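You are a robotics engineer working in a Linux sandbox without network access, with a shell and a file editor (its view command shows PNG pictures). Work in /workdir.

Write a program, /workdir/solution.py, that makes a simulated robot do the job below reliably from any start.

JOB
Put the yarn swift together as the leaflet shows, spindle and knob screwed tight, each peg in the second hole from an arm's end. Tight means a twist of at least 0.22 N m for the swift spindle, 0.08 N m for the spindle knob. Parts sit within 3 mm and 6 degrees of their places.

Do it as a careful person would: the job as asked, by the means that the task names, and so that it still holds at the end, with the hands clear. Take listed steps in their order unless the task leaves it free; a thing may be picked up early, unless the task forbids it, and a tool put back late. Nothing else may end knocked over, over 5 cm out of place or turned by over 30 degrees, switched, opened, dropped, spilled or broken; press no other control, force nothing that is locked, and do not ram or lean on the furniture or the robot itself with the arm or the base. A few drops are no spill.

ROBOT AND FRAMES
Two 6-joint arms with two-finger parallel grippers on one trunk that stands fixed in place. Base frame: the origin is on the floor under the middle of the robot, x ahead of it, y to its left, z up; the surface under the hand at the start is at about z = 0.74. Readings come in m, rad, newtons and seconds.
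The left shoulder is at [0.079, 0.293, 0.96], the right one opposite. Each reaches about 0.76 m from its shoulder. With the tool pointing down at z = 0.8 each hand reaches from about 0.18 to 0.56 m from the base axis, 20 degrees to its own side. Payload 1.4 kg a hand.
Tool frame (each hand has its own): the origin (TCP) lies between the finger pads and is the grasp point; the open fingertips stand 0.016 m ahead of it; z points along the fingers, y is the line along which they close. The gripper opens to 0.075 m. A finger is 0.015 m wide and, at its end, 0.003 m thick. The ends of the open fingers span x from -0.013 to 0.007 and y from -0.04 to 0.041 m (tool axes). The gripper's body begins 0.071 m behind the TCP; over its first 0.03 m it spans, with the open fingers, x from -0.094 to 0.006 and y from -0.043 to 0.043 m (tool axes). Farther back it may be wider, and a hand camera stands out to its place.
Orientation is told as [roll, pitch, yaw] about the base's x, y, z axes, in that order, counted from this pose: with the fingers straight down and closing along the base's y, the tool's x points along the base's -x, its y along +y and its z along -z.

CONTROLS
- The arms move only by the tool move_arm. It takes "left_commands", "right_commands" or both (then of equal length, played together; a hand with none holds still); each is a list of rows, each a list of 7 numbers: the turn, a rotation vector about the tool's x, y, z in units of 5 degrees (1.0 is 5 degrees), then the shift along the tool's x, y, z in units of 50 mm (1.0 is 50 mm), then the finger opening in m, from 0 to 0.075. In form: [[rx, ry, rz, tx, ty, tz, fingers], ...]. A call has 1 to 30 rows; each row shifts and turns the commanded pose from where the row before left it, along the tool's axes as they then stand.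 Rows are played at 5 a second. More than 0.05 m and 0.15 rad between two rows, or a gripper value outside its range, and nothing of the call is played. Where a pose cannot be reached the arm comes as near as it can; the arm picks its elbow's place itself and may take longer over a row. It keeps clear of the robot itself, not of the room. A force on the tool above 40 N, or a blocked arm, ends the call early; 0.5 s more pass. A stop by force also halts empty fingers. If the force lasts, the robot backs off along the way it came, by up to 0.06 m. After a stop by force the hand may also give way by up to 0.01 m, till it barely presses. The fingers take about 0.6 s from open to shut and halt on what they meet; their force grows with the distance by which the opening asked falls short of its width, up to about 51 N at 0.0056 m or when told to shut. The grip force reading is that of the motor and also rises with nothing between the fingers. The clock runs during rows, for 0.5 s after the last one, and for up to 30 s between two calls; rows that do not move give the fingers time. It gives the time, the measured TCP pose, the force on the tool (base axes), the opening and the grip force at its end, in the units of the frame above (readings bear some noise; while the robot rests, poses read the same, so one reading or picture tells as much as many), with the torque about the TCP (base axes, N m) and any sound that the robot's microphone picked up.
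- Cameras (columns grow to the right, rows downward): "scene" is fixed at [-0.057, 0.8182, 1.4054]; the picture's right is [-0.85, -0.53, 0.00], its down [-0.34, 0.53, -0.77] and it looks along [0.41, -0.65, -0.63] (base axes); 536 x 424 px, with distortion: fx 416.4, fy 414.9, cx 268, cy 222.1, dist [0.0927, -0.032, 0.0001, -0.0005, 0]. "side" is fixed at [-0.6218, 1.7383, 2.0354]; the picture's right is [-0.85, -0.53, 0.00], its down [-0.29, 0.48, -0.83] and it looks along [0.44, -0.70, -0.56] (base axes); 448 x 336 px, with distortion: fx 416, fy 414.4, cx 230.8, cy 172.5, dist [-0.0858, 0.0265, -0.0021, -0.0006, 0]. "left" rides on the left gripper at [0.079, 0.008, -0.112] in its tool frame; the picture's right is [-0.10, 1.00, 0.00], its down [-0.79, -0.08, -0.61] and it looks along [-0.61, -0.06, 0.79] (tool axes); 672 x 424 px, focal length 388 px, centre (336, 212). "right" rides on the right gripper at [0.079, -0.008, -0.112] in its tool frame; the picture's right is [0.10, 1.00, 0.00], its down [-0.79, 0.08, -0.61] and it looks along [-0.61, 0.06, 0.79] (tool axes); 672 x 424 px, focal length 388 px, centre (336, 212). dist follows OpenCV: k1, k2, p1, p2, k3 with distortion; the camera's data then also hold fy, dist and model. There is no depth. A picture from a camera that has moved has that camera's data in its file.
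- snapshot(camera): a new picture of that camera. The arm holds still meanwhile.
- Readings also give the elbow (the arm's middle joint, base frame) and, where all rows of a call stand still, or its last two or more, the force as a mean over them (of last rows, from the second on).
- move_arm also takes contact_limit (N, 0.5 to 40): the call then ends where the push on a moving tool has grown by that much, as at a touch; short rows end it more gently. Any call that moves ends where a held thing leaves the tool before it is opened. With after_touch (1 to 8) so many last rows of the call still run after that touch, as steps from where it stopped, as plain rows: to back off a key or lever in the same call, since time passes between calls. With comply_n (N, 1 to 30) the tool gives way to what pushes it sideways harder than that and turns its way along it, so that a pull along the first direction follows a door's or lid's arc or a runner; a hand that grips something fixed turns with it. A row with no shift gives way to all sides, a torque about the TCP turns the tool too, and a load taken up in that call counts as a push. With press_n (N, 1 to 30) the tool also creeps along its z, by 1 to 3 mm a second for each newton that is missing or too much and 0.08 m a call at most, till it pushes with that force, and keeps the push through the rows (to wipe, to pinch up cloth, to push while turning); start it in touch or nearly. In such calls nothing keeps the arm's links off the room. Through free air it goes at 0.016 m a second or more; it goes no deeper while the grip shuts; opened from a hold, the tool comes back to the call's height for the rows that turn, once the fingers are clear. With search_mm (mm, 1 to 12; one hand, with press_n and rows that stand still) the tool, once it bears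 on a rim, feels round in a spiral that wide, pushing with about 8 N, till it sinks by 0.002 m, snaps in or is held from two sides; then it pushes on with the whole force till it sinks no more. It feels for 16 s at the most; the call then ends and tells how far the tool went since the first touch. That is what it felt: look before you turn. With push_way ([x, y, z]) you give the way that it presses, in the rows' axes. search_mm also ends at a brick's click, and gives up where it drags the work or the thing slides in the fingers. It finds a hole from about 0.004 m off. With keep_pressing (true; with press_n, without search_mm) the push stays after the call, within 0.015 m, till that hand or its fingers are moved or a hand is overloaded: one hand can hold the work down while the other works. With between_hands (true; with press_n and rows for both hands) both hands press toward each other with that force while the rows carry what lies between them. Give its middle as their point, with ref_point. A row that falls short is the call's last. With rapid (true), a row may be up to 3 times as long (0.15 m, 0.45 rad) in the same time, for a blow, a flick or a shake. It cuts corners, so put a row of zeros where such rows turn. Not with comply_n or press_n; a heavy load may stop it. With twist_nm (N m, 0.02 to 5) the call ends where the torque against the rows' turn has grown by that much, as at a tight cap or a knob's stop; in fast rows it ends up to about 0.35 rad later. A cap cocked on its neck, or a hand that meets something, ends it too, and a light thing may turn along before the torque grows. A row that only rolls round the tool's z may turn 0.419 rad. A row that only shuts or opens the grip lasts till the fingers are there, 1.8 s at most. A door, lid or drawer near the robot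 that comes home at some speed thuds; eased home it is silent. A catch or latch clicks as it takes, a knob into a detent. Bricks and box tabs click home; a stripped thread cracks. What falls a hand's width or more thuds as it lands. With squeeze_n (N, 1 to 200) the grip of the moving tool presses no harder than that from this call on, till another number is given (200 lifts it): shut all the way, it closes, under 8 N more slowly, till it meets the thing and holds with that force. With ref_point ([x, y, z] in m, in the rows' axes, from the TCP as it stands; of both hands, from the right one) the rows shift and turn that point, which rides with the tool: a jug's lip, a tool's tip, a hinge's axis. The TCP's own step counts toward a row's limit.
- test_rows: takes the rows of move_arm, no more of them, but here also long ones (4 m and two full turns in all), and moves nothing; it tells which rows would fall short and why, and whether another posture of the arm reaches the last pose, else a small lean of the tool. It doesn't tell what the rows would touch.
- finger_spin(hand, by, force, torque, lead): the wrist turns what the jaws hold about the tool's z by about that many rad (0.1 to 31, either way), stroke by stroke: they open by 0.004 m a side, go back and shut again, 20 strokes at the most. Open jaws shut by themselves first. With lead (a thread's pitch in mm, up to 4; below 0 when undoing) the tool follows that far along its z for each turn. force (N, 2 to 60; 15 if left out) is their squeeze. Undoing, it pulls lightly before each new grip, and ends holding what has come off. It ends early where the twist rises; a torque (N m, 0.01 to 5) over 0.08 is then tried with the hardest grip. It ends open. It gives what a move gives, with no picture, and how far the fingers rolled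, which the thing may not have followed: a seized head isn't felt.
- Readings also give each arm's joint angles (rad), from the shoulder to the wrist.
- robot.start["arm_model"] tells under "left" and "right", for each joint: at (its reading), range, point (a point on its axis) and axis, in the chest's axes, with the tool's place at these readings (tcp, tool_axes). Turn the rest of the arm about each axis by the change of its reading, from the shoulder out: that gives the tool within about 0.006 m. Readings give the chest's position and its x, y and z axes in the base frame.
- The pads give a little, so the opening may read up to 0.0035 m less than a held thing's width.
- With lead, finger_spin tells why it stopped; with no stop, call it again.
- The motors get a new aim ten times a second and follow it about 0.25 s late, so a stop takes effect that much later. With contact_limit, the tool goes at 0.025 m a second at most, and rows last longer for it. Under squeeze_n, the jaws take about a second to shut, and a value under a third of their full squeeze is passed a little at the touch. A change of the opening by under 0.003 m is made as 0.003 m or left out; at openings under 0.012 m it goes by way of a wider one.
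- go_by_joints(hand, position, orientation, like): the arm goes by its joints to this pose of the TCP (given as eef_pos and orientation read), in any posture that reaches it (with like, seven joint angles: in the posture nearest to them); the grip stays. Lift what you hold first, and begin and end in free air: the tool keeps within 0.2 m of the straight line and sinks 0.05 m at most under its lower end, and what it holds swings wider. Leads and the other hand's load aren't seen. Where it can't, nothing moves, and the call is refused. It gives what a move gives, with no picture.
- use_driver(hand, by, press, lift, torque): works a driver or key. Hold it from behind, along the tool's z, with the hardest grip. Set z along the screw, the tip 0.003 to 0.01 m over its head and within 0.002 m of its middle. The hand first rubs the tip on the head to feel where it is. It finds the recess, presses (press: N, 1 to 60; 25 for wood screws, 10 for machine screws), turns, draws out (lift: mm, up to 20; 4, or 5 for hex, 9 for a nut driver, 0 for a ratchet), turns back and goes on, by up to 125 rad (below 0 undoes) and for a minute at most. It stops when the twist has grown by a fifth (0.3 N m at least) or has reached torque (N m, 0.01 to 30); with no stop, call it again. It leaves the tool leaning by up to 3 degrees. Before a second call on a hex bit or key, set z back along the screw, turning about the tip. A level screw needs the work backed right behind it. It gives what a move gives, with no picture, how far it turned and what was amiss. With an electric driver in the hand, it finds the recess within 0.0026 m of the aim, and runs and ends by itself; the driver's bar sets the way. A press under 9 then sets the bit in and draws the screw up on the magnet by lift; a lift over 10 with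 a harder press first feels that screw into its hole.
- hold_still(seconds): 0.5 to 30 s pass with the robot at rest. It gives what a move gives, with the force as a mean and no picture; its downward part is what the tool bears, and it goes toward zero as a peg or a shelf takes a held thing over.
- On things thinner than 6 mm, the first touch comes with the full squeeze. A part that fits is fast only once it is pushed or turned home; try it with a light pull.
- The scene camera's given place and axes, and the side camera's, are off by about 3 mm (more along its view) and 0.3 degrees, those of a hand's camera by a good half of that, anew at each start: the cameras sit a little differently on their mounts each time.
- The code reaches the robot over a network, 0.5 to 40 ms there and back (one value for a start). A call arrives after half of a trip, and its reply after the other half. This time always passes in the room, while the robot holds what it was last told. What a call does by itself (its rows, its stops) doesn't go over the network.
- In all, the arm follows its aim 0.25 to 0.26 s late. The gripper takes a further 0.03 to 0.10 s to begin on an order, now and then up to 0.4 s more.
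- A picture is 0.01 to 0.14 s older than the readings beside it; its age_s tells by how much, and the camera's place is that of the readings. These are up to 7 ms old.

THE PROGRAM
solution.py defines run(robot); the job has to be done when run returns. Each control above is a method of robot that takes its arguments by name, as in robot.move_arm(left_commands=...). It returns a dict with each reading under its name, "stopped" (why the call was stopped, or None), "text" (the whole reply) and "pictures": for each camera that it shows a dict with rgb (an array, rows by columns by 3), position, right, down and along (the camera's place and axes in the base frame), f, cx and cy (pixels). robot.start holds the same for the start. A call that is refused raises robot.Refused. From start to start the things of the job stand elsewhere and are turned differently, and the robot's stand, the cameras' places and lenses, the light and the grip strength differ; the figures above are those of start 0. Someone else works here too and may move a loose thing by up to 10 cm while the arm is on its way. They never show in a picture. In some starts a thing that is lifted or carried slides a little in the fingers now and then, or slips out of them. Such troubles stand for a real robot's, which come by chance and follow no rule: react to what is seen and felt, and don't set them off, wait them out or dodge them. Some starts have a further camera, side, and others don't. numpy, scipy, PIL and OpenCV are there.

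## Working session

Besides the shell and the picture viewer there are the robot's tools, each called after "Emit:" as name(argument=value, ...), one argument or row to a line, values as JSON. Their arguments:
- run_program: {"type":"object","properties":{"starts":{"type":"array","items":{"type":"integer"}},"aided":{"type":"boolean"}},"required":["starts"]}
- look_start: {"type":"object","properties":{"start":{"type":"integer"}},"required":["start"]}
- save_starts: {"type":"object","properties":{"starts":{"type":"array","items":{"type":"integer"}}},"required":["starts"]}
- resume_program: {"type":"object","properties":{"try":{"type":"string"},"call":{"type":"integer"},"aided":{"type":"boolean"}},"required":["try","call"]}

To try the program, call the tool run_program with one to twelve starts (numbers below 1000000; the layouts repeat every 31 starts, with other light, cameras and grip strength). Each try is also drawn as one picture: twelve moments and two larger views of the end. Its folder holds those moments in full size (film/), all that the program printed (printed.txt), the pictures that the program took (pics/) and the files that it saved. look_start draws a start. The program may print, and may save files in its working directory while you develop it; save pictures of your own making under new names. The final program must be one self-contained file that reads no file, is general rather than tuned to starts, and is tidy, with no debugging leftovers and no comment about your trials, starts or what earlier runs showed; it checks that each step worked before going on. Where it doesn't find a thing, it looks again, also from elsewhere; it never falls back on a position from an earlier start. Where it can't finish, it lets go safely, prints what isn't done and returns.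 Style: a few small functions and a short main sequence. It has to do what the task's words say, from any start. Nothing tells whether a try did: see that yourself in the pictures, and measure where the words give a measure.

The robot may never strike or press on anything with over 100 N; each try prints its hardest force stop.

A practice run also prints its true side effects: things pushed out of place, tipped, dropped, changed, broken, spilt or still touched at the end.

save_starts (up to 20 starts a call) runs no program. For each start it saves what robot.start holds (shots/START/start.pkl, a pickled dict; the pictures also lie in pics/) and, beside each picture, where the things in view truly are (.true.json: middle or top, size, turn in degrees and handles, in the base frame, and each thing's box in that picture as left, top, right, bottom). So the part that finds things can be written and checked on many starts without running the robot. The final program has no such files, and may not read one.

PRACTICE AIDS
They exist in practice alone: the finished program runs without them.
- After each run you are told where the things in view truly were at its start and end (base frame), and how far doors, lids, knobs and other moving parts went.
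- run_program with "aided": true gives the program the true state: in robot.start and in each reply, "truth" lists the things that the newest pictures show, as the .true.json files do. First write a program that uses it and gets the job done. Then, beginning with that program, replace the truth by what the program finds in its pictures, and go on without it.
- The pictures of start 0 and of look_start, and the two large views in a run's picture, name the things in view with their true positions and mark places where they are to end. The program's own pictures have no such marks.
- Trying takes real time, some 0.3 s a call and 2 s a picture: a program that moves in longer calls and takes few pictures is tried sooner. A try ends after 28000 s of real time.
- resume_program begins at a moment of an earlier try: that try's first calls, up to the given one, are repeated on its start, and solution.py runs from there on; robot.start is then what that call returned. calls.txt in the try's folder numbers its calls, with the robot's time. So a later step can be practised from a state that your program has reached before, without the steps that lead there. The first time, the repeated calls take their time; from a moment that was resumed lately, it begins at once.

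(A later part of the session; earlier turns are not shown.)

Emit:
run_program(
  starts=[1124,1125,1126,1127,1128,1129,1130,1131,1132,1133,1134,1135],
  aided=true,
)

```text
start 1124: the program ran to its end; ended at 786 s after 526 calls; force stops 0; side effects: none; picture: runs/051_start1124/film.png
truly, at the start (base frame, m): lower swift foot middle [0.512, 0.233, 0.752], turned -94.0 degrees; upper swift foot middle [0.336, 0.402, 0.752], turned -83.0 degrees; bearing ring middle [0.348, 0.219, 0.745], turned 173.0 degrees; swift arm middle [0.203, 0.201, 0.748], turned 88.0 degrees; swift arm middle [0.307, -0.054, 0.748], turned -102.0 degrees; yarn peg middle [0.469, -0.195, 0.805], turned -87.0 degrees; yarn peg middle [0.525, -0.192, 0.805], turned -87.0 degrees; yarn peg middle [0.472, -0.25, 0.805], turned -87.0 degrees; yarn peg middle [0.528, -0.247, 0.805], turned -87.0 degrees; swift spindle middle [0.522, -0.123, 0.795], turned -87.0 degrees; spindle knob middle [0.445, -0.035, 0.751], turned -26.0 degrees; red t-shirt middle [0.395, -0.72, 0.742], its own corners (two of the hem, then the upper outer ends) [[0.177, -0.587, 0.742], [0.204, -0.887, 0.743], [0.516, -0.94, 0.743], [0.475, -0.481, 0.743]], the middle of its top edge [0.574, -0.704, 0.742], 100% lying open; peg block middle [0.497, -0.179, 0.755], turned -87.0 degrees
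truly, at the end (base frame, m): lower swift foot middle [0.384, 0.093, 0.752], turned -124.0 degrees; upper swift foot middle [0.384, 0.093, 0.752], turned -33.0 degrees; swift arm middle [0.384, 0.093, 0.814], turned -36.0 degrees; swift arm middle [0.384, 0.093, 0.814], turned -126.0 degrees; yarn peg middle [0.301, -0.02, 0.857], turned -166.0 degrees; yarn peg middle [0.466, 0.206, 0.857], turned -110.0 degrees; yarn peg middle [0.27, 0.175, 0.857], turned 18.0 degrees; yarn peg middle [0.497, 0.011, 0.857], turned -84.0 degrees; swift spindle middle [0.384, 0.093, 0.789], turned -68.0 degrees; spindle knob middle [0.384, 0.093, 0.835], turned 165.0 degrees; red t-shirt middle [0.395, -0.72, 0.742], its own corners (two of the hem, then the upper outer ends) [[0.177, -0.587, 0.742], [0.204, -0.887, 0.743], [0.516, -0.94, 0.743], [0.475, -0.481, 0.743]], the middle of its top edge [0.574, -0.704, 0.742], 100% lying open
The yarn swift is together.

start 1125: the program ran to its end; ended at 729 s after 558 calls; force stops 0; side effects: none; picture: runs/051_start1125/film.png
truly, at the start (base frame, m): lower swift foot middle [0.393, 0.269, 0.752], turned 0.0 degrees; upper swift foot middle [0.446, 0.546, 0.752], turned -105.0 degrees; bearing ring middle [0.34, -0.11, 0.745], turned -61.0 degrees; swift arm middle [0.259, 0.524, 0.748], turned 70.0 degrees; swift arm middle [0.261, 0.011, 0.748], turned -87.0 degrees; yarn peg middle [0.464, -0.044, 0.805], turned -80.0 degrees; yarn peg middle [0.519, -0.034, 0.805], turned -80.0 degrees; yarn peg middle [0.473, -0.098, 0.805], turned -80.0 degrees; yarn peg middle [0.529, -0.088, 0.805], turned -80.0 degrees; swift spindle middle [0.471, 0.131, 0.757], turned 28.0 degrees; spindle knob middle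 [0.507, 0.21, 0.751], turned 6.0 degrees; red t-shirt middle [0.395, -0.569, 0.742], its own corners (two of the hem, then the upper outer ends) [[0.178, -0.437, 0.742], [0.204, -0.737, 0.743], [0.516, -0.79, 0.743], [0.476, -0.331, 0.743]], the middle of its top edge [0.574, -0.554, 0.742], 100% lying open
truly, at the end (base frame, m): lower swift foot middle [0.382, 0.279, 0.752], turned 0.0 degrees; upper swift foot middle [0.382, 0.279, 0.752], turned -90.0 degrees; bearing ring middle [0.382, 0.279, 0.801], turned -160.0 degrees; swift arm middle [0.382, 0.28, 0.814], turned 87.0 degrees; swift arm middle [0.382, 0.28, 0.814], turned -3.0 degrees; yarn peg middle [0.374, 0.14, 0.857], turned -51.0 degrees; yarn peg middle [0.39, 0.419, 0.857], turned 27.0 degrees; yarn peg middle [0.522, 0.273, 0.857], turned -81.0 degrees; yarn peg middle [0.242, 0.286, 0.857], turned -106.0 degrees; swift spindle middle [0.382, 0.279, 0.789], turned 69.0 degrees; spindle knob middle [0.382, 0.279, 0.835], turned 168.0 degrees; red t-shirt middle [0.395, -0.569, 0.742], its own corners (two of the hem, then the upper outer ends) [[0.178, -0.437, 0.742], [0.204, -0.737, 0.743], [0.516, -0.79, 0.743], [0.476, -0.331, 0.743]], the middle of its top edge [0.574, -0.554, 0.742], 100% lying open
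The yarn swift is together.

start 1126: the program ran to its end; ended at 751 s after 533 calls; force stops 0; side effects: none; picture: runs/051_start1126/film.png
truly, at the start (base frame, m): lower swift foot middle [0.406, 0.128, 0.752], turned -2.0 degrees; upper swift foot middle [0.485, 0.336, 0.752], turned -148.0 degrees; bearing ring middle [0.22, 0.023, 0.745], turned -139.0 degrees; swift arm middle [0.261, 0.4, 0.748], turned 82.0 degrees; swift arm middle [0.334, -0.166, 0.748], turned -100.0 degrees; yarn peg middle [0.446, -0.192, 0.805], turned -82.0 degrees; yarn peg middle [0.501, -0.184, 0.805], turned -82.0 degrees; yarn peg middle [0.454, -0.246, 0.805], turned -82.0 degrees; yarn peg middle [0.509, -0.238, 0.805], turned -82.0 degrees; swift spindle middle [0.551, 0.017, 0.757], turned 57.0 degrees; spindle knob middle [0.47, -0.008, 0.751], turned -151.0 degrees; red t-shirt middle [0.395, -0.72, 0.742], its own corners (two of the hem, then the upper outer ends) [[0.177, -0.587, 0.742], [0.204, -0.887, 0.743], [0.516, -0.94, 0.743], [0.475, -0.481, 0.743]], the middle of its top edge [0.574, -0.704, 0.742], 100% lying open; peg block middle [0.472, -0.173, 0.755], turned -82.0 degrees; leaflet middle [0.734, 0.13, 0.873], turned -90.0 degrees
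truly, at the end (base frame, m): lower swift foot middle [0.424, 0.167, 0.752], turned 175.0 degrees; upper swift foot middle [0.424, 0.167, 0.752], turned -95.0 degrees; bearing ring middle [0.424, 0.167, 0.801], turned -3.0 degrees; swift arm middle [0.425, 0.167, 0.814], turned -64.0 degrees; swift arm middle [0.425, 0.167, 0.814], turned 25.0 degrees; yarn peg middle [0.364, 0.293, 0.857], turned -168.0 degrees; yarn peg middle [0.298, 0.107, 0.857], turned 105.0 degrees; yarn peg middle [0.551, 0.227, 0.857], turned -166.0 degrees; yarn peg middle [0.485, 0.041, 0.857], turned -128.0 degrees; swift spindle middle [0.424, 0.167, 0.789], turned -157.0 degrees; spindle knob middle [0.424, 0.167, 0.835], turned 64.0 degrees; red t-shirt middle [0.395, -0.72, 0.742], its own corners (two of the hem, then the upper outer ends) [[0.177, -0.587, 0.742], [0.204, -0.887, 0.743], [0.516, -0.94, 0.743], [0.475, -0.481, 0.743]], the middle of its top edge [0.574, -0.704, 0.742], 100% lying open
the knob is tight, but not on its seat; trying again
The yarn swift is together.

start 1127: the program ran to its end; ended at 715 s after 494 calls; force stops 0; side effects: none; picture: runs/051_start1127/film.png
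truly, at the start (base frame, m): lower swift foot middle [0.405, 0.13, 0.752], turned 0.0 degrees; upper swift foot middle [0.421, 0.408, 0.752], turned -93.0 degrees; bearing ring middle [0.43, -0.289, 0.745], turned 88.0 degrees; swift arm middle [0.285, 0.368, 0.748], turned -89.0 degrees; swift arm middle [0.266, -0.156, 0.748], turned -101.0 degrees; yarn peg middle [0.473, -0.145, 0.805], turned -103.0 degrees; yarn peg middle [0.528, -0.157, 0.805], turned -103.0 degrees; yarn peg middle [0.462, -0.198, 0.805], turned -103.0 degrees; yarn peg middle [0.516, -0.21, 0.805], turned -103.0 degrees; swift spindle middle [0.596, -0.059, 0.757], turned -51.0 degrees; spindle knob middle [0.502, 0.045, 0.751], turned -106.0 degrees; peg block middle [0.504, -0.136, 0.755], turned -103.0 degrees
truly, at the end (base frame, m): lower swift foot middle [0.401, 0.108, 0.752], turned -1.0 degrees; upper swift foot middle [0.401, 0.108, 0.752], turned 89.0 degrees; bearing ring middle [0.401, 0.108, 0.801], turned 147.0 degrees; swift arm middle [0.401, 0.108, 0.814], turned 89.0 degrees; swift arm middle [0.401, 0.108, 0.814], turned -1.0 degrees; yarn peg middle [0.261, 0.11, 0.857], turned -15.0 degrees; yarn peg middle [0.403, 0.248, 0.857], turned -124.0 degrees; yarn peg middle [0.399, -0.032, 0.857], turned -102.0 degrees; yarn peg middle [0.541, 0.106, 0.857], turned -137.0 degrees; swift spindle middle [0.401, 0.108, 0.789], turned 142.0 degrees; spindle knob middle [0.401, 0.108, 0.835], turned 12.0 degrees; red t-shirt middle [0.395, -0.72, 0.742], its own corners (two of the hem, then the upper outer ends) [[0.177, -0.587, 0.742], [0.204, -0.887, 0.743], [0.516, -0.94, 0.743], [0.475, -0.481, 0.743]], the middle of its top edge [0.574, -0.704, 0.742], 100% lying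 open
the upper foot is not where it was; trying again
The yarn swift is together.

start 1128: the program ran to its end; ended at 795 s after 569 calls; force stops 0; side effects: none; picture: runs/051_start1128/film.png
truly, at the start (base frame, m): lower swift foot middle [0.405, 0.13, 0.752], turned 0.0 degrees; upper swift foot middle [0.4, 0.428, 0.752], turned -93.0 degrees; bearing ring middle [0.464, 0.215, 0.745], turned -78.0 degrees; swift arm middle [0.234, 0.397, 0.748], turned -82.0 degrees; swift arm middle [0.312, -0.153, 0.748], turned -101.0 degrees; yarn peg middle [0.465, -0.157, 0.805], turned -90.0 degrees; yarn peg middle [0.521, -0.157, 0.805], turned -90.0 degrees; yarn peg middle [0.465, -0.212, 0.805], turned -90.0 degrees; yarn peg middle [0.521, -0.212, 0.805], turned -90.0 degrees; swift spindle middle [0.54, 0.077, 0.757], turned -95.0 degrees; spindle knob middle [0.475, -0.01, 0.751], turned -78.0 degrees; red t-shirt middle [0.395, -0.719, 0.742], its own corners (two of the hem, then the upper outer ends) [[0.178, -0.587, 0.742], [0.204, -0.887, 0.743], [0.516, -0.94, 0.743], [0.476, -0.481, 0.743]], the middle of its top edge [0.575, -0.704, 0.742], 100% lying open; peg block middle [0.492, -0.142, 0.755], turned -90.0 degrees; leaflet middle [0.698, 0.097, 0.873], turned -95.0 degrees
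truly, at the end (base frame, m): lower swift foot middle [0.389, 0.149, 0.752], turned -63.0 degrees; upper swift foot middle [0.389, 0.149, 0.752], turned -152.0 degrees; bearing ring middle [0.389, 0.149, 0.801], turned 109.0 degrees; swift arm middle [0.389, 0.149, 0.814], turned 31.0 degrees; swift arm middle [0.389, 0.149, 0.814], turned 120.0 degrees; yarn peg middle [0.269, 0.076, 0.857], turned 150.0 degrees; yarn peg middle [0.46, 0.028, 0.857], turned -169.0 degrees; yarn peg middle [0.318, 0.27, 0.857], turned -13.0 degrees; yarn peg middle [0.509, 0.222, 0.857], turned -148.0 degrees; swift spindle middle [0.389, 0.149, 0.789], turned 112.0 degrees; spindle knob middle [0.389, 0.149, 0.835], turned 115.0 degrees; red t-shirt middle [0.395, -0.719, 0.742], its own corners (two of the hem, then the upper outer ends) [[0.178, -0.587, 0.742], [0.204, -0.887, 0.743], [0.516, -0.94, 0.743], [0.476, -0.481, 0.743]], the middle of its top edge [0.575, -0.704, 0.742], 100% lying open
The yarn swift is together.

start 1129: the program ran to its end; ended at 744 s after 532 calls; force stops 0; side effects: none; picture: runs/051_start1129/film.png
truly, at the start (base frame, m): lower swift foot middle [0.429, 0.232, 0.752], turned -4.0 degrees; upper swift foot middle [0.429, 0.414, 0.752], turned 57.0 degrees; bearing ring middle [0.269, -0.146, 0.745], turned 158.0 degrees; swift arm middle [0.229, 0.467, 0.748], turned -97.0 degrees; swift arm middle [0.354, -0.018, 0.748], turned -96.0 degrees; yarn peg middle [0.491, -0.1, 0.805], turned -86.0 degrees; yarn peg middle [0.547, -0.095, 0.805], turned -86.0 degrees; yarn peg middle [0.495, -0.154, 0.805], turned -86.0 degrees; yarn peg middle [0.551, -0.15, 0.805], turned -86.0 degrees; swift spindle middle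 [0.556, 0.116, 0.757], turned -120.0 degrees; spindle knob middle [0.44, 0.094, 0.751], turned 44.0 degrees; red t-shirt middle [0.395, -0.62, 0.742], its own corners (two of the hem, then the upper outer ends) [[0.177, -0.487, 0.742], [0.204, -0.787, 0.743], [0.516, -0.84, 0.743], [0.475, -0.381, 0.743]], the middle of its top edge [0.574, -0.604, 0.742], 100% lying open; peg block middle [0.518, -0.082, 0.755], turned -86.0 degrees; leaflet middle [0.712, 0.203, 0.873], turned -89.0 degrees
truly, at the end (base frame, m): lower swift foot middle [0.398, 0.233, 0.752], turned -19.0 degrees; upper swift foot middle [0.398, 0.233, 0.752], turned 72.0 degrees; swift arm middle [0.398, 0.233, 0.814], turned -105.0 degrees; swift arm middle [0.398, 0.233, 0.814], turned -15.0 degrees; yarn peg middle [0.533, 0.197, 0.857], turned -107.0 degrees; yarn peg middle [0.434, 0.368, 0.857], turned 45.0 degrees; yarn peg middle [0.362, 0.098, 0.857], turned -136.0 degrees; yarn peg middle [0.262, 0.269, 0.857], turned -55.0 degrees; swift spindle middle [0.398, 0.233, 0.789], turned -128.0 degrees; spindle knob middle [0.398, 0.233, 0.835], turned -169.0 degrees; red t-shirt middle [0.395, -0.62, 0.742], its own corners (two of the hem, then the upper outer ends) [[0.177, -0.487, 0.742], [0.204, -0.787, 0.743], [0.516, -0.84, 0.743], [0.475, -0.381, 0.743]], the middle of its top edge [0.574, -0.604, 0.742], 100% lying open
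The yarn swift is together.

start 1130: the program ran to its end; ended at 774 s after 520 calls; force stops 0; side effects: none; picture: runs/051_start1130/film.png
truly, at the start (base frame, m): lower swift foot middle [0.489, 0.229, 0.752], turned 96.0 degrees; upper swift foot middle [0.369, 0.253, 0.752], turned -90.0 degrees; bearing ring middle [0.573, -0.101, 0.745], turned -175.0 degrees; swift arm middle [0.305, 0.247, 0.748], turned -92.0 degrees; swift arm middle [0.216, -0.074, 0.748], turned -90.0 degrees; yarn peg middle [0.382, -0.19, 0.805], turned -114.0 degrees; yarn peg middle [0.434, -0.213, 0.805], turned -114.0 degrees; yarn peg middle [0.36, -0.241, 0.805], turned -114.0 degrees; yarn peg middle [0.411, -0.263, 0.805], turned -114.0 degrees; swift spindle middle [0.525, -0.122, 0.757], turned -62.0 degrees; spindle knob middle [0.449, -0.012, 0.751], turned 46.0 degrees; peg block middle [0.414, -0.188, 0.755], turned -114.0 degrees; red t-shirt middle [0.395, -0.77, 0.742], its own corners (two of the hem, then the upper outer ends) [[0.177, -0.637, 0.742], [0.204, -0.937, 0.743], [0.516, -0.99, 0.743], [0.475, -0.531, 0.743]], the middle of its top edge [0.574, -0.754, 0.742], 100% lying open; leaflet middle [0.724, 0.066, 0.873], turned -88.0 degrees
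truly, at the end (base frame, m): lower swift foot middle [0.402, 0.065, 0.752], turned -152.0 degrees; upper swift foot middle [0.402, 0.065, 0.752], turned 119.0 degrees; bearing ring middle [0.402, 0.065, 0.801], turned -86.0 degrees; swift arm middle [0.402, 0.065, 0.814], turned -59.0 degrees; swift arm middle [0.402, 0.065, 0.814], turned -149.0 degrees; yarn peg middle [0.474, -0.055, 0.857], turned -136.0 degrees; yarn peg middle [0.282, -0.007, 0.857], turned -93.0 degrees; yarn peg middle [0.33, 0.185, 0.857], turned 1.0 degrees; yarn peg middle [0.522, 0.137, 0.857], turned -25.0 degrees; swift spindle middle [0.402, 0.065, 0.789], turned -52.0 degrees; spindle knob middle [0.402, 0.065, 0.835], turned -168.0 degrees; red t-shirt middle [0.395, -0.77, 0.742], its own corners (two of the hem, then the upper outer ends) [[0.177, -0.637, 0.742], [0.204, -0.937, 0.743], [0.516, -0.99, 0.743], [0.475, -0.531, 0.743]], the middle of its top edge [0.574, -0.754, 0.742], 100% lying open
The yarn swift is together.

start 1131: the program ran to its end; ended at 735 s after 521 calls; force stops 0; side effects: none; picture: runs/051_start1131/film.png
truly, at the start (base frame, m): lower swift foot middle [0.465, 0.299, 0.752], turned 7.0 degrees; upper swift foot middle [0.467, 0.554, 0.752], turned 91.0 degrees; bearing ring middle [0.416, 0.149, 0.745], turned 109.0 degrees; swift arm middle [0.324, 0.545, 0.748], turned 115.0 degrees; swift arm middle [0.332, 0.035, 0.748], turned -92.0 degrees; yarn peg middle [0.46, -0.044, 0.805], turned -97.0 degrees; yarn peg middle [0.515, -0.051, 0.805], turned -97.0 degrees; yarn peg middle [0.453, -0.099, 0.805], turned -97.0 degrees; yarn peg middle [0.508, -0.106, 0.805], turned -97.0 degrees; swift spindle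 middle [0.524, 0.018, 0.795], turned -97.0 degrees; spindle knob middle [0.576, 0.153, 0.751], turned 24.0 degrees; red t-shirt middle [0.445, -0.569, 0.742], its own corners (two of the hem, then the upper outer ends) [[0.228, -0.437, 0.742], [0.254, -0.737, 0.743], [0.566, -0.79, 0.743], [0.526, -0.331, 0.743]], the middle of its top edge [0.624, -0.554, 0.742], 100% lying open; peg block middle [0.489, -0.033, 0.755], turned -97.0 degrees
truly, at the end (base frame, m): lower swift foot middle [0.375, 0.19, 0.752], turned 59.0 degrees; upper swift foot middle [0.375, 0.19, 0.752], turned -31.0 degrees; bearing ring middle [0.375, 0.19, 0.801], turned 32.0 degrees; swift arm middle [0.375, 0.19, 0.814], turned -31.0 degrees; swift arm middle [0.375, 0.19, 0.814], turned -121.0 degrees; yarn peg middle [0.446, 0.31, 0.857], turned 10.0 degrees; yarn peg middle [0.495, 0.119, 0.857], turned -135.0 degrees; yarn peg middle [0.304, 0.07, 0.857], turned -120.0 degrees; yarn peg middle [0.255, 0.262, 0.857], turned -121.0 degrees; swift spindle middle [0.375, 0.19, 0.789], turned -41.0 degrees; spindle knob middle [0.375, 0.19, 0.835], turned -5.0 degrees; red t-shirt middle [0.445, -0.569, 0.742], its own corners (two of the hem, then the upper outer ends) [[0.228, -0.437, 0.742], [0.254, -0.737, 0.743], [0.566, -0.79, 0.743], [0.526, -0.331, 0.742]], the middle of its top edge [0.624, -0.554, 0.742], 100% lying open
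The yarn swift is together.

start 1132: the program crashed; ended at 1306 s after 711 calls; force stops 0; side effects: swift peg4 is still touched; picture: runs/051_start1132/film.png
truly, at the start (base frame, m): lower swift foot middle [0.564, 0.101, 0.752], turned -13.0 degrees; upper swift foot middle [0.564, 0.334, 0.752], turned -180.0 degrees; bearing ring middle [0.328, 0.217, 0.745], turned -84.0 degrees; swift arm middle [0.388, 0.327, 0.748], turned -89.0 degrees; swift arm middle [0.341, -0.126, 0.748], turned -91.0 degrees; yarn peg middle [0.46, -0.196, 0.805], turned -79.0 degrees; yarn peg middle [0.515, -0.185, 0.805], turned -79.0 degrees; yarn peg middle [0.47, -0.25, 0.805], turned -79.0 degrees; yarn peg middle [0.525, -0.239, 0.805], turned -79.0 degrees; swift spindle middle [0.58, -0.083, 0.758], turned 5.0 degrees; spindle knob middle [0.561, -0.011, 0.751], turned -33.0 degrees; peg block middle [0.484, -0.176, 0.755], turned -79.0 degrees; red t-shirt middle [0.495, -0.719, 0.742], its own corners (two of the hem, then the upper outer ends) [[0.278, -0.587, 0.742], [0.304, -0.887, 0.743], [0.616, -0.94, 0.743], [0.576, -0.481, 0.743]], the middle of its top edge [0.675, -0.704, 0.742], 100% lying open
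truly, at the end (base frame, m): lower swift foot middle [0.355, 0.521, 0.752], turned -19.0 degrees; upper swift foot middle [0.355, 0.521, 0.752], turned 71.0 degrees; bearing ring middle [0.355, 0.521, 0.801], turned 167.0 degrees; swift arm middle [0.355, 0.521, 0.814], turned -104.0 degrees; swift arm middle [0.355, 0.521, 0.814], turned -13.0 degrees; yarn peg middle [0.219, 0.553, 0.856], turned 43.0 degrees; yarn peg middle [0.442, 0.116, 0.748], turned 81.0 degrees; yarn peg middle [0.322, 0.386, 0.857], turned -3.0 degrees; yarn peg middle [0.171, -0.563, 0.935], turned 165.0 degrees; swift spindle middle [0.355, 0.521, 0.789], turned -27.0 degrees; spindle knob middle [0.355, 0.522, 0.835], turned 146.0 degrees; red t-shirt middle [0.495, -0.719, 0.742], its own corners (two of the hem, then the upper outer ends) [[0.278, -0.587, 0.742], [0.304, -0.887, 0.743], [0.616, -0.94, 0.743], [0.576, -0.481, 0.743]], the middle of its top edge [0.675, -0.704, 0.742], 100% lying open
the lower arm is not where it was; trying again
the lower arm is not where it was; trying again
the lower arm is not where it was; trying again
the lower arm is not where it was; trying again
the lower arm is not where it was; trying again
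the lower arm is not where it was; trying again
the peg can't be brought to its place as it is held; trying again
the upper arm is not where it was; trying again
Traceback (most recent call last):
  File "solution.py", line 2382, in run
    persist(bench, *to_do[0][1:])
    ~~~~~~~^^^^^^^^^^^^^^^^^^^^^^
  File "solution.py", line 2340, in persist
    return step(bench, *details)
  File "solution.py", line 2266, in set_peg
    lower, free = bench.parts["lower arm"], free_holes(bench, holes)
                                            ~~~~~~~~~~^^^^^^^^^^^^^^
  File "solution.py", line 2257, in free_holes
    locate(bench, thing)
    ~~~~~~^^^^^^^^^^^^^^
  File "solution.py", line 1447, in locate
    look_at(bench, point)
    ~~~~~~~^^^^^^^^^^^^^^
  File "solution.py", line 1420, in look_at
    travel(bench, hand, T)
    ~~~~~~^^^^^^^^^^^^^^^^
  File "solution.py", line 1399, in travel
    hand.play(route(hand, T, obstacles(bench, hand.held)))
    ~~~~~~~~~^^^^^^^^^^^^^^^^^^^^^^^^^^^^^^^^^^^^^^^^^^^^^
  File "solution.py", line 772, in play
    self.note(self.robot.move_arm(**{self.name + "_commands": rows}, **options))
              ~~~~~~~~~~~~~~~~~~~^^^^^^^^^^^^^^^^^^^^^^^^^^^^^^^^^^^^^^^^^^^^^^
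  File "solution.py", line 2480, in g
    if s.t>TMAX: raise RuntimeError('dev abort')
                 ^^^^^^^^^^^^^^^^^^^^^^^^^^^^^^^
RuntimeError: dev abort

start 1133: the program ran to its end; ended at 590 s after 454 calls; force stops 0; side effects: none; picture: runs/051_start1133/film.png
truly, at the start (base frame, m): lower swift foot middle [0.332, 0.231, 0.752], turned -1.0 degrees; upper swift foot middle [0.481, 0.509, 0.752], turned 179.0 degrees; bearing ring middle [0.566, 0.32, 0.745], turned 154.0 degrees; swift arm middle [0.225, 0.497, 0.748], turned -99.0 degrees; swift arm middle [0.241, -0.016, 0.748], turned -76.0 degrees; yarn peg middle [0.383, -0.028, 0.805], turned -117.0 degrees; yarn peg middle [0.433, -0.054, 0.805], turned -117.0 degrees; yarn peg middle [0.358, -0.077, 0.805], turned -117.0 degrees; yarn peg middle [0.408, -0.103, 0.805], turned -117.0 degrees; swift spindle middle [0.465, 0.009, 0.795], turned -117.0 degrees; spindle knob middle [0.554, 0.142, 0.751], turned -9.0 degrees; red t-shirt middle [0.395, -0.619, 0.742], its own corners (two of the hem, then the upper outer ends) [[0.178, -0.487, 0.742], [0.204, -0.787, 0.743], [0.516, -0.84, 0.743], [0.476, -0.381, 0.743]], the middle of its top edge [0.574, -0.604, 0.742], 100% lying open; peg block middle [0.415, -0.027, 0.755], turned -117.0 degrees
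truly, at the end (base frame, m): lower swift foot middle [0.391, 0.215, 0.752], turned 45.0 degrees; upper swift foot middle [0.391, 0.215, 0.752], turned 135.0 degrees; bearing ring middle [0.391, 0.215, 0.801], turned 154.0 degrees; swift arm middle [0.391, 0.215, 0.814], turned 133.0 degrees; swift arm middle [0.391, 0.215, 0.814], turned 43.0 degrees; yarn peg middle [0.289, 0.12, 0.857], turned -151.0 degrees; yarn peg middle [0.296, 0.318, 0.857], turned -20.0 degrees; yarn peg middle [0.494, 0.31, 0.857], turned -104.0 degrees; yarn peg middle [0.487, 0.113, 0.857], turned -152.0 degrees; swift spindle middle [0.391, 0.215, 0.789], turned -169.0 degrees; spindle knob middle [0.391, 0.215, 0.835], turned -23.0 degrees; red t-shirt middle [0.395, -0.619, 0.742], its own corners (two of the hem, then the upper outer ends) [[0.178, -0.487, 0.742], [0.204, -0.787, 0.743], [0.516, -0.84, 0.743], [0.476, -0.381, 0.743]], the middle of its top edge [0.574, -0.604, 0.742], 100% lying open
The yarn swift is together.

start 1134: the program ran to its end; ended at 697 s after 511 calls; force stops 0; side effects: none; picture: runs/051_start1134/film.png
truly, at the start (base frame, m): lower swift foot middle [0.357, 0.18, 0.752], turned -2.0 degrees; upper swift foot middle [0.417, 0.399, 0.752], turned -57.0 degrees; bearing ring middle [0.495, -0.162, 0.745], turned 56.0 degrees; swift arm middle [0.234, 0.445, 0.748], turned -102.0 degrees; swift arm middle [0.272, -0.103, 0.748], turned -81.0 degrees; yarn peg middle [0.364, -0.151, 0.805], turned -92.0 degrees; yarn peg middle [0.42, -0.153, 0.805], turned -92.0 degrees; yarn peg middle [0.362, -0.206, 0.805], turned -92.0 degrees; yarn peg middle [0.418, -0.208, 0.805], turned -92.0 degrees; swift spindle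 middle [0.485, -0.032, 0.757], turned 153.0 degrees; spindle knob middle [0.473, 0.078, 0.751], turned -2.0 degrees; red t-shirt middle [0.395, -0.669, 0.742], its own corners (two of the hem, then the upper outer ends) [[0.178, -0.537, 0.742], [0.204, -0.837, 0.743], [0.516, -0.89, 0.743], [0.476, -0.431, 0.743]], the middle of its top edge [0.575, -0.654, 0.742], 100% lying open; peg block middle [0.393, -0.137, 0.755], turned -92.0 degrees
truly, at the end (base frame, m): lower swift foot middle [0.394, 0.182, 0.752], turned -19.0 degrees; upper swift foot middle [0.394, 0.182, 0.752], turned -109.0 degrees; bearing ring middle [0.394, 0.182, 0.801], turned 20.0 degrees; swift arm middle [0.394, 0.182, 0.814], turned 74.0 degrees; swift arm middle [0.394, 0.182, 0.814], turned -16.0 degrees; yarn peg middle [0.354, 0.048, 0.857], turned -153.0 degrees; yarn peg middle [0.259, 0.222, 0.857], turned 15.0 degrees; yarn peg middle [0.433, 0.316, 0.857], turned 14.0 degrees; yarn peg middle [0.528, 0.143, 0.857], turned -109.0 degrees; swift spindle middle [0.394, 0.182, 0.789], turned 62.0 degrees; spindle knob middle [0.394, 0.182, 0.835], turned 157.0 degrees; red t-shirt middle [0.395, -0.669, 0.742], its own corners (two of the hem, then the upper outer ends) [[0.178, -0.537, 0.742], [0.204, -0.837, 0.743], [0.516, -0.89, 0.743], [0.476, -0.431, 0.743]], the middle of its top edge [0.575, -0.654, 0.742], 100% lying open
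The yarn swift is together.

start 1135: the program ran to its end; ended at 727 s after 507 calls; force stops 0; side effects: none; picture: runs/051_start1135/film.png
truly, at the start (base frame, m): lower swift foot middle [0.498, 0.132, 0.752], turned -4.0 degrees; upper swift foot middle [0.504, 0.338, 0.752], turned -102.0 degrees; bearing ring middle [0.294, 0.139, 0.745], turned -146.0 degrees; swift arm middle [0.292, 0.376, 0.748], turned -82.0 degrees; swift arm middle [0.289, -0.118, 0.748], turned -78.0 degrees; yarn peg middle [0.558, -0.139, 0.805], turned -79.0 degrees; yarn peg middle [0.612, -0.128, 0.805], turned -79.0 degrees; yarn peg middle [0.568, -0.193, 0.805], turned -79.0 degrees; yarn peg middle [0.623, -0.182, 0.805], turned -79.0 degrees; swift spindle middle [0.612, 0.019, 0.757], turned 34.0 degrees; spindle knob middle [0.507, 0.041, 0.751], turned -15.0 degrees; peg block middle [0.582, -0.118, 0.755], turned -79.0 degrees
truly, at the end (base frame, m): lower swift foot middle [0.391, 0.195, 0.752], turned -106.0 degrees; upper swift foot middle [0.391, 0.195, 0.752], turned 164.0 degrees; bearing ring middle [0.391, 0.195, 0.801], turned 119.0 degrees; swift arm middle [0.391, 0.195, 0.814], turned 161.0 degrees; swift arm middle [0.391, 0.195, 0.814], turned 71.0 degrees; yarn peg middle [0.524, 0.15, 0.857], turned 171.0 degrees; yarn peg middle [0.258, 0.239, 0.857], turned 158.0 degrees; yarn peg middle [0.436, 0.327, 0.857], turned 148.0 degrees; yarn peg middle [0.345, 0.062, 0.857], turned -94.0 degrees; swift spindle middle [0.391, 0.195, 0.789], turned -100.0 degrees; spindle knob middle [0.391, 0.195, 0.835], turned 176.0 degrees; red t-shirt middle [0.445, -0.72, 0.742], its own corners (two of the hem, then the upper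 outer ends) [[0.227, -0.587, 0.742], [0.254, -0.887, 0.743], [0.566, -0.94, 0.743], [0.525, -0.481, 0.743]], the middle of its top edge [0.624, -0.704, 0.742], 100% lying open
The yarn swift is together.
```

```bash
cd /workdir && cp -r src bak/src_051 && grep -n "TROUB\|checkpoint step\|>> site\|found lower f\|>> turn \|>> peg" runs/051_start1132/log.txt | cut -c1-150; echo; tail -22 runs/051_start1126/log.txt | cut -c1-200
```

```text
9:   found lower foot [0.565, 0.101, 0.752] 
26:>> turn block [4, np.int64(0)]
38:>> turn block [2, np.int64(0)]
41:>> turn block [np.int64(1), np.int64(0)]
59:>> site 3.0 1405 [0.42 0.14] 0
93:== checkpoint step1 call 49 t 99
120:== checkpoint step2 call 70 t 124
152:== checkpoint step3 call 93 t 151
294:== checkpoint step4 call 178 t 267
339:== checkpoint step5 call 209 t 303
384:== checkpoint step6 call 239 t 339
432:== checkpoint step7 call 272 t 377
485:== checkpoint step8 call 314 t 452
770:== checkpoint step9 call 493 t 646
771:>> peg 0.7 0
800:>> peg left off [-0.  -0.   2.2] tilt [0.2 0.3]  true [0.403, 0.0, 0.857] y-2 est-true [-0.2  2.   1.3]
801:== checkpoint step10 call 516 t 681
802:>> peg 1.1 0
829:>> peg left off [ 0.  -0.   0.5] tilt [-0.  -0.1]  true [0.279, 0.152, 0.857] y41 est-true [ 1.2  1.8 -1.1]
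830:== checkpoint step11 call 537 t 713
831:>> peg 3.3 0
882:TROUBLE set_peg the lower arm is not where it was
906:   found lower foot [0.483, 0.353, 0.752] 
907:>> peg 2.7 0
911:TROUBLE set_peg the lower arm is not where it was
931:   found lower foot [0.487, 0.305, 0.752] 
932:>> peg 2.7 0
936:TROUBLE set_peg the lower arm is not where it was
964:   found lower foot [0.488, 0.305, 0.752] 
965:>> peg 3.9 0
981:TROUBLE set_peg the lower arm is not where it was
1003:   found lower foot [0.49, 0.304, 0.752] 
1004:>> peg 3.8 0
1009:TROUBLE set_peg the lower arm is not where it was
1024:   found lower foot [0.386, 0.42, 0.762] 
1025:>> peg 4.5 0
1029:TROUBLE set_peg the lower arm is not where it was
1045:   found lower foot [0.408, 0.382, 0.745] 
1046:>> peg 3.8 0
1059:TROUBLE set_peg the peg can't be brought to its place as it is held
1062:>> peg 6.0 3.141592653589793
1063:>> turn -3.14 -3.14 upper arm left [3.14 0.45 0.07 0.03 0.  ]
1067:TROUBLE set_peg the upper arm is not where it was

   #517 728.7s l 17r  [0.3628, 0.2383, 0.9821] F [-0.7, -0.3, 0.0] M [-0.02, -0.03, 0.01] g 0.0749 0 
 look 162 left Uarm(1,-1,1|0.3) Lfoot! Larm Ufoot! peg spindle. peg peg ring. knob(-0,-0,0|0.7) block. Lfoot! Ufoot!
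>> square 0.332 {'upper arm': True, 'lower foot': False, 'lower arm': True, 'upper foot': False, 'peg': True, 'spindle': None, 'ring': None, 'knob': True, 'block': None}
>> turn 0.33 0.33 lower arm left [3.14 0.6  0.07 0.03 0.  ]
   #519 732.5s l 8r  [0.4379, 0.1139, 0.8756] F [-0.5, 1.2, 0.2] M [0.02, 0.01, 0.04] g 0.0521 0 
 look 163 left Larm(-1,-0,0|0.1) block(-2,-0,-1|0.3) peg Ufoot. knob Uarm Lfoot.
   #521 734.0s l 2r  [0.4356, 0.0968, 0.8531] F [-0.4, -0.2, 0.0] M [-0.01, 0.05, -0.02] g 0.0521 0 
   #522 734.9s l 2r  [0.4384, 0.0956, 0.8322] F [-1.5, 0.2, 0.6] M [0.03, 0.03, -0.04] g 0.0521 0 
 look 164 left Larm block Uarm Ufoot. knob peg spindle. Lfoot. ring.
   #524 736.6s l 1r  [0.4359, 0.0968, 0.8253] F [-1.0, 0.4, 0.6] M [0.0, 0.0, 0.01] g 0.0521 0 
   #525 737.8s l 1r  [0.4366, 0.0973, 0.8236] F [0.1, -0.1, 0.5] M [0.02, -0.03, -0.01] g 0.0350 0 
   #526 739.1s l 4r  [0.4552, 0.1042, 0.8209] F [-0.1, -0.5, 0.4] M [-0.04, -0.01, -0.02] g 0.0350 0 
   #527 739.8s l 1r  [0.4564, 0.1053, 0.8261] F [1.7, -1.3, -0.6] M [0.05, 0.0, 0.01] g 0.0350 0 
   #528 741.1s l 1r  [0.4566, 0.1053, 0.8256] F [0.7, -1.0, 0.5] M [0.01, 0.02, -0.02] g 0.0521 0 
   #529 742.4s l 4r  [0.4568, 0.1059, 0.8683] F [0.5, -0.1, -1.0] M [-0.07, 0.01, -0.03] g 0.0521 0 
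 look 165 left Larm(1,1,0|3.0) peg block(1,0,0|0.1) Ufoot. knob Uarm.
>> lower arm turned off [ 0.9 -1.2 63.4] tilt [0.7 0.6] yaw -1.6 true [0.425, 0.167, 0.814] y-64 est-true [-1.8 -1.2 -0.4]
   #531 745.4s l 9r  [0.3352, 0.1933, 0.981] F [0.6, -0.1, 0.0] M [-0.05, 0.05, -0.01] g 0.0749 0 
 look 166 left Larm Uarm Lfoot! Ufoot! block(1,1,-1|0.1) peg peg spindle. ring. knob peg Lfoot! Ufoot!
>> square 0.025 {'lower arm': True, 'upper arm': True, 'lower foot': False, 'upper foot': False, 'block': True, 'peg': True, 'spindle': None, 'ring': None, 'knob': True}
== checkpoint step14 call 532 t 745
   #533 751.3s l 19r  [0.1725, 0.5659, 0.9535] F [0.3, -1.9, -1.9] M [-0.03, -0.02, -0.02] g 0.0749 0 
```

View /workdir/runs/051_start1132/film.png

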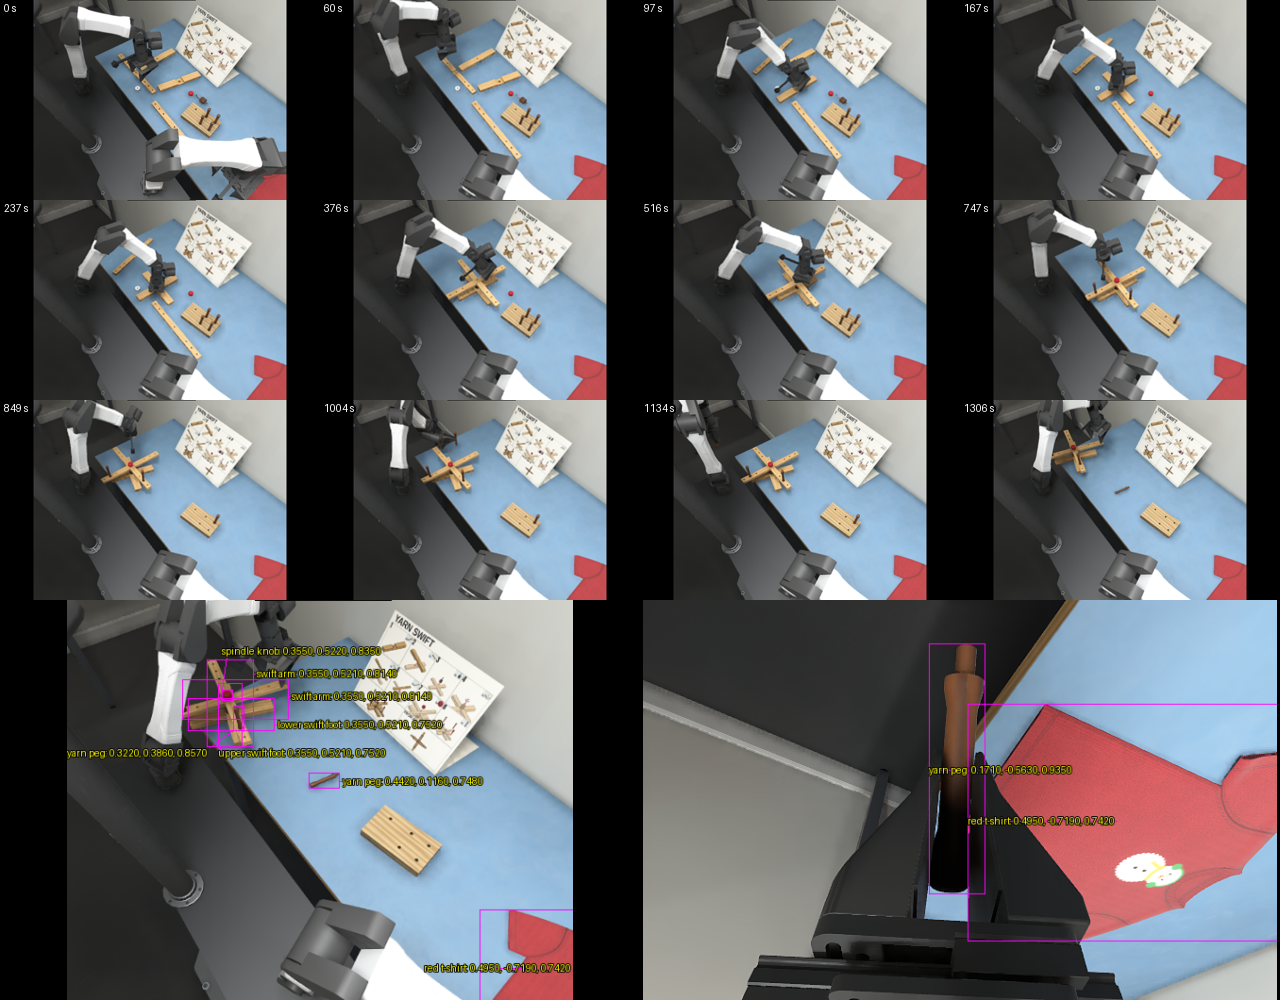

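```bash
cd /workdir && sed -n 831,912p runs/051_start1132/log.txt | cut -c1-200
```

```text
>> peg 3.3 0
PLAN peg 3.3 left [5.76 0.9  0.   0.01 0.  ]
   #538 720.7s r 29r  [0.1641, -0.5728, 0.9496] F [0.8, -0.6, 0.8] M [0.04, 0.04, -0.01] g 0.0265 0 
   #539 727.8s l 30r  [0.5245, -0.119, 0.9631] F [-3.1, 2.2, -0.7] M [-0.02, 0.01, -0.04] g 0.0316 0 
   #540 729.7s l 7r  [0.4944, -0.1736, 0.8635] F [2.7, -3.2, -0.5] M [0.05, 0.06, 0.02] g 0.0316 0 
 look 153 left peg(-1,-0,-1|0.2) peg block
   #542 730.8s l 2r  [0.5046, -0.1843, 0.8432] F [-1.1, 0.5, 0.2] M [0.0, 0.02, -0.02] g 0.0316 0 
   #543 731.6s l 1r  [0.5105, -0.1823, 0.8461] F [2.6, -3.5, -0.5] M [0.02, 0.02, -0.02] g 0.0316 0 
   #544 732.6s l 2r  [0.5098, -0.1826, 0.8277] F [0.0, -0.3, 0.8] M [0.06, -0.01, -0.02] g 0.0316 0 
 look 154 left peg block peg
   #546 733.5s l 1r  [0.5075, -0.1818, 0.8165] F [0.9, -0.7, 0.9] M [0.03, 0.0, -0.01] g 0.0316 0 
   #547 734.2s l 1r  [0.5078, -0.1821, 0.8135] F [0.2, -0.6, 0.4] M [-0.02, -0.03, 0.0] g 0.0316 0 
   #548 735.4s l 1r  [0.5082, -0.1823, 0.8135] F [0.7, -0.3, 0.4] M [0.01, -0.02, -0.01] g 0.0134 60 
   #549 736.8s l 4r  [0.5068, -0.1807, 0.8339] F [-1.1, 0.6, 0.2] M [-0.02, -0.02, -0.02] g 0.0134 61 
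 look 155 left block peg peg
>> fit peg left 0.86 [0.32 0.33 2.05 0.52 2.4  1.24]
   #551 741.6s l 19r  [0.428, 0.2707, 0.8873] F [0.5, -0.2, 1.1] M [0.01, 0.01, 0.0] g 0.0134 60 
 look 156 left Larm(1,-0,0|1.8) peg
   #553 743.0s l 2r  [0.4272, 0.2752, 0.8795] F [-0.8, 0.2, 0.5] M [-0.04, 0.0, 0.02] g 0.0134 60 
 look 157 left Larm peg
   #555 745.8s l 9r  [0.4288, 0.2736, 0.8643] F [1.0, -0.8, 2.5] M [0.03, 0.02, -0.04] g 0.0134 60 
>> peck peg [0. 0.] [ 0.5 -0.1 -9.1] [ 0.2  0.2 -0.1]
 look 158 left Larm(1,-1,-0|4.0) peg
>>   then [1.3 1.9 0.9] 1.04
   #557 747.2s l 2r  [0.4255, 0.2758, 0.8895] F [-0.6, 1.3, -0.4] M [-0.03, -0.02, -0.02] g 0.0134 60 
 look 159 left Larm(-0,-0,-0|1.4) peg
>>   top [ 3.3  3.3 15.3]
   #559 750.0s l 9r  [0.4256, 0.274, 0.8653] F [-0.9, 1.0, 1.6] M [0.04, -0.02, -0.04] g 0.0134 60 
>> peck peg [0. 0.] [ 1.7  1.9 -8.8] [-0.3 -0.1 -0.2]
 look 160 left Larm(-0,1,-0|4.8) peg
>>   then [1.6 1.1 0.7] 1.08
   #561 751.6s l 2r  [0.4251, 0.2751, 0.8923] F [-0.9, -0.1, -1.0] M [-0.01, -0.02, -0.02] g 0.0134 60 
 look 161 left Larm(0,-0,0|1.4) peg
>>   top [ 3.8  0.8 17.7]
   #563 754.4s l 9r  [0.4203, 0.2737, 0.8646] F [-1.4, 1.7, 1.6] M [0.05, 0.01, -0.02] g 0.0134 60 
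>> peck peg [0. 0.] [ 0.7  2.4 -9.8] [-0.2 -0.1 -0.1]
 look 162 left Larm(1,0,-0|4.1) peg
>>   then [ 2.   1.4 -0.2] 1.02
   #565 755.9s l 2r  [0.4191, 0.2748, 0.8921] F [-1.1, -0.1, -0.4] M [0.01, -0.07, -0.02] g 0.0134 60 
 look 163 left Larm(-0,-0,-0|1.0) peg
>>   top [ 2.1  1.4 17.8]
   #567 758.6s l 9r  [0.4208, 0.2722, 0.8659] F [-0.2, 0.7, 1.4] M [0.02, -0.01, -0.01] g 0.0134 60 
>> peck peg [0. 0.] [ 0.7 -0.6 -8.3] [-0.1  0.1 -0.2]
 look 164 left Larm(-1,1,-0|4.9) peg
>>   then [ 1.  -1.7  0.8] 1.06
   #569 760.2s l 2r  [0.4186, 0.2725, 0.8942] F [-1.8, 0.5, -0.9] M [-0.03, -0.01, -0.03] g 0.0134 60 
 look 165 left Larm(-0,-0,-0|1.4) peg
>>   top [ 2.1 -1.6 19.9]
   #571 762.7s l 9r  [0.4112, 0.2714, 0.8604] F [0.1, -0.1, 0.3] M [0.01, 0.01, -0.03] g 0.0134 60 
>> peck peg [0. 0.] [ -2.6   3.  -13.8] [-0.8 -0.6  0.2]
 look 166 left Larm! peg Larm!
TROUBLE set_peg the lower arm is not where it was
== checkpoint trouble_572 call 572 t 763
   #573 768.5s l 4r  [0.4003, 0.2756, 0.8834] F [0.2, -0.5, -7.1] M [0.46, -0.04, 0.04] g 0.0134 60 
   #574 773.0s l 18r  [0.1604, 0.5676, 0.9433] F [0.1, -0.5, -6.8] M [0.39, 0.71, 0.07] g 0.0134 60 
   #575 779.0s r 25r  [0.3521, 0.0668, 0.9211] F [-1.1, -0.8, 0.6] M [0.0, -0.01, -0.01] g 0.0750 0 
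 look 167 right Uarm! Larm! Lfoot! Ufoot! peg! peg! spindle! ring. knob! block. Uarm! Larm! Lfoot! Ufoot! peg! peg! spindle! knob!
   #577 793.0s r 3r  [0.3532, 0.0689, 0.9167] F [0.3, 0.9, -0.4] M [0.0, 0.01, 0.01] g 0.0750 0 
 look 168 right block.
   #579 800.9s r 24r  [0.1641, -0.5738, 0.9493] F [0.4, -2.2, 0.4] M [0.02, 0.01, 0.02] g 0.0750 0 
   #581 807.8s l 28r  [0.374, 0.2848, 0.9114] F [0.3, 0.5, -0.2] M [0.04, -0.02, -0.01] g 0.0134 60 
 look 169 left peg! peg!
   #583 821.8s l 28r  [0.171, 0.559, 0.9512] F [-0.2, -0.3, -1.0] M [-0.02, 0.0, -0.02] g 0.0134 60 
   #584 828.2s r 27r  [0.2456, 0.1106, 0.9174] F [1.1, 1.2, 0.5] M [0.0, 0.0, -0.01] g 0.0750 0 
 look 170 right 
   #586 838.8s r 27r  [0.1638, -0.5725, 0.9515] F [0.9, -1.4, -0.8] M [-0.03, -0.01, 0.0] g 0.0750 0 
   #587 842.9s l 16r  [0.4762, 0.2299, 0.91] F [-1.0, 0.3, -0.3] M [-0.02, 0.02, -0.01] g 0.0134 60 
 look 171 left peg! block(-2,0,-1|0.2) peg!
      cand lower foot False 1.0 41 [0.484, 0.354, 0.751] [-0.1 -0. ]
      cand lower foot True 1.0 41 [0.485, 0.354, 0.754] [-1.4  2.5]
      cand lower foot True 0.96 53 [0.491, 0.354, 0.749] [-2.5 -1.4]
      cand lower foot True 1.0 53 [0.467, 0.352, 0.76] [4.4 2.5]
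      cand lower foot True 1.0 26 [0.489, 0.351, 0.763] [-7.5  1.3]
      cand lower foot True 0.89 71 [0.446, 0.351, 0.769] [11.8  4.1]
      cand lower foot True 1.0 37 [0.473, 0.35, 0.767] [-2.2  2.1]
   found lower foot [0.483, 0.353, 0.752] 
>> peg 2.7 0
>> fit peg left 0.88 [-0.25  0.43  1.96  0.1   2.22  0.67]
   #589 849.2s l 17r  [0.4743, 0.4847, 0.8922] F [-0.3, 0.2, 1.1] M [0.01, 0.01, -0.05] g 0.0134 60 
 look 172 left Larm! peg! Larm! peg!
TROUBLE set_peg the lower arm is not where it was
== checkpoint trouble_590 call 590 t 849
```

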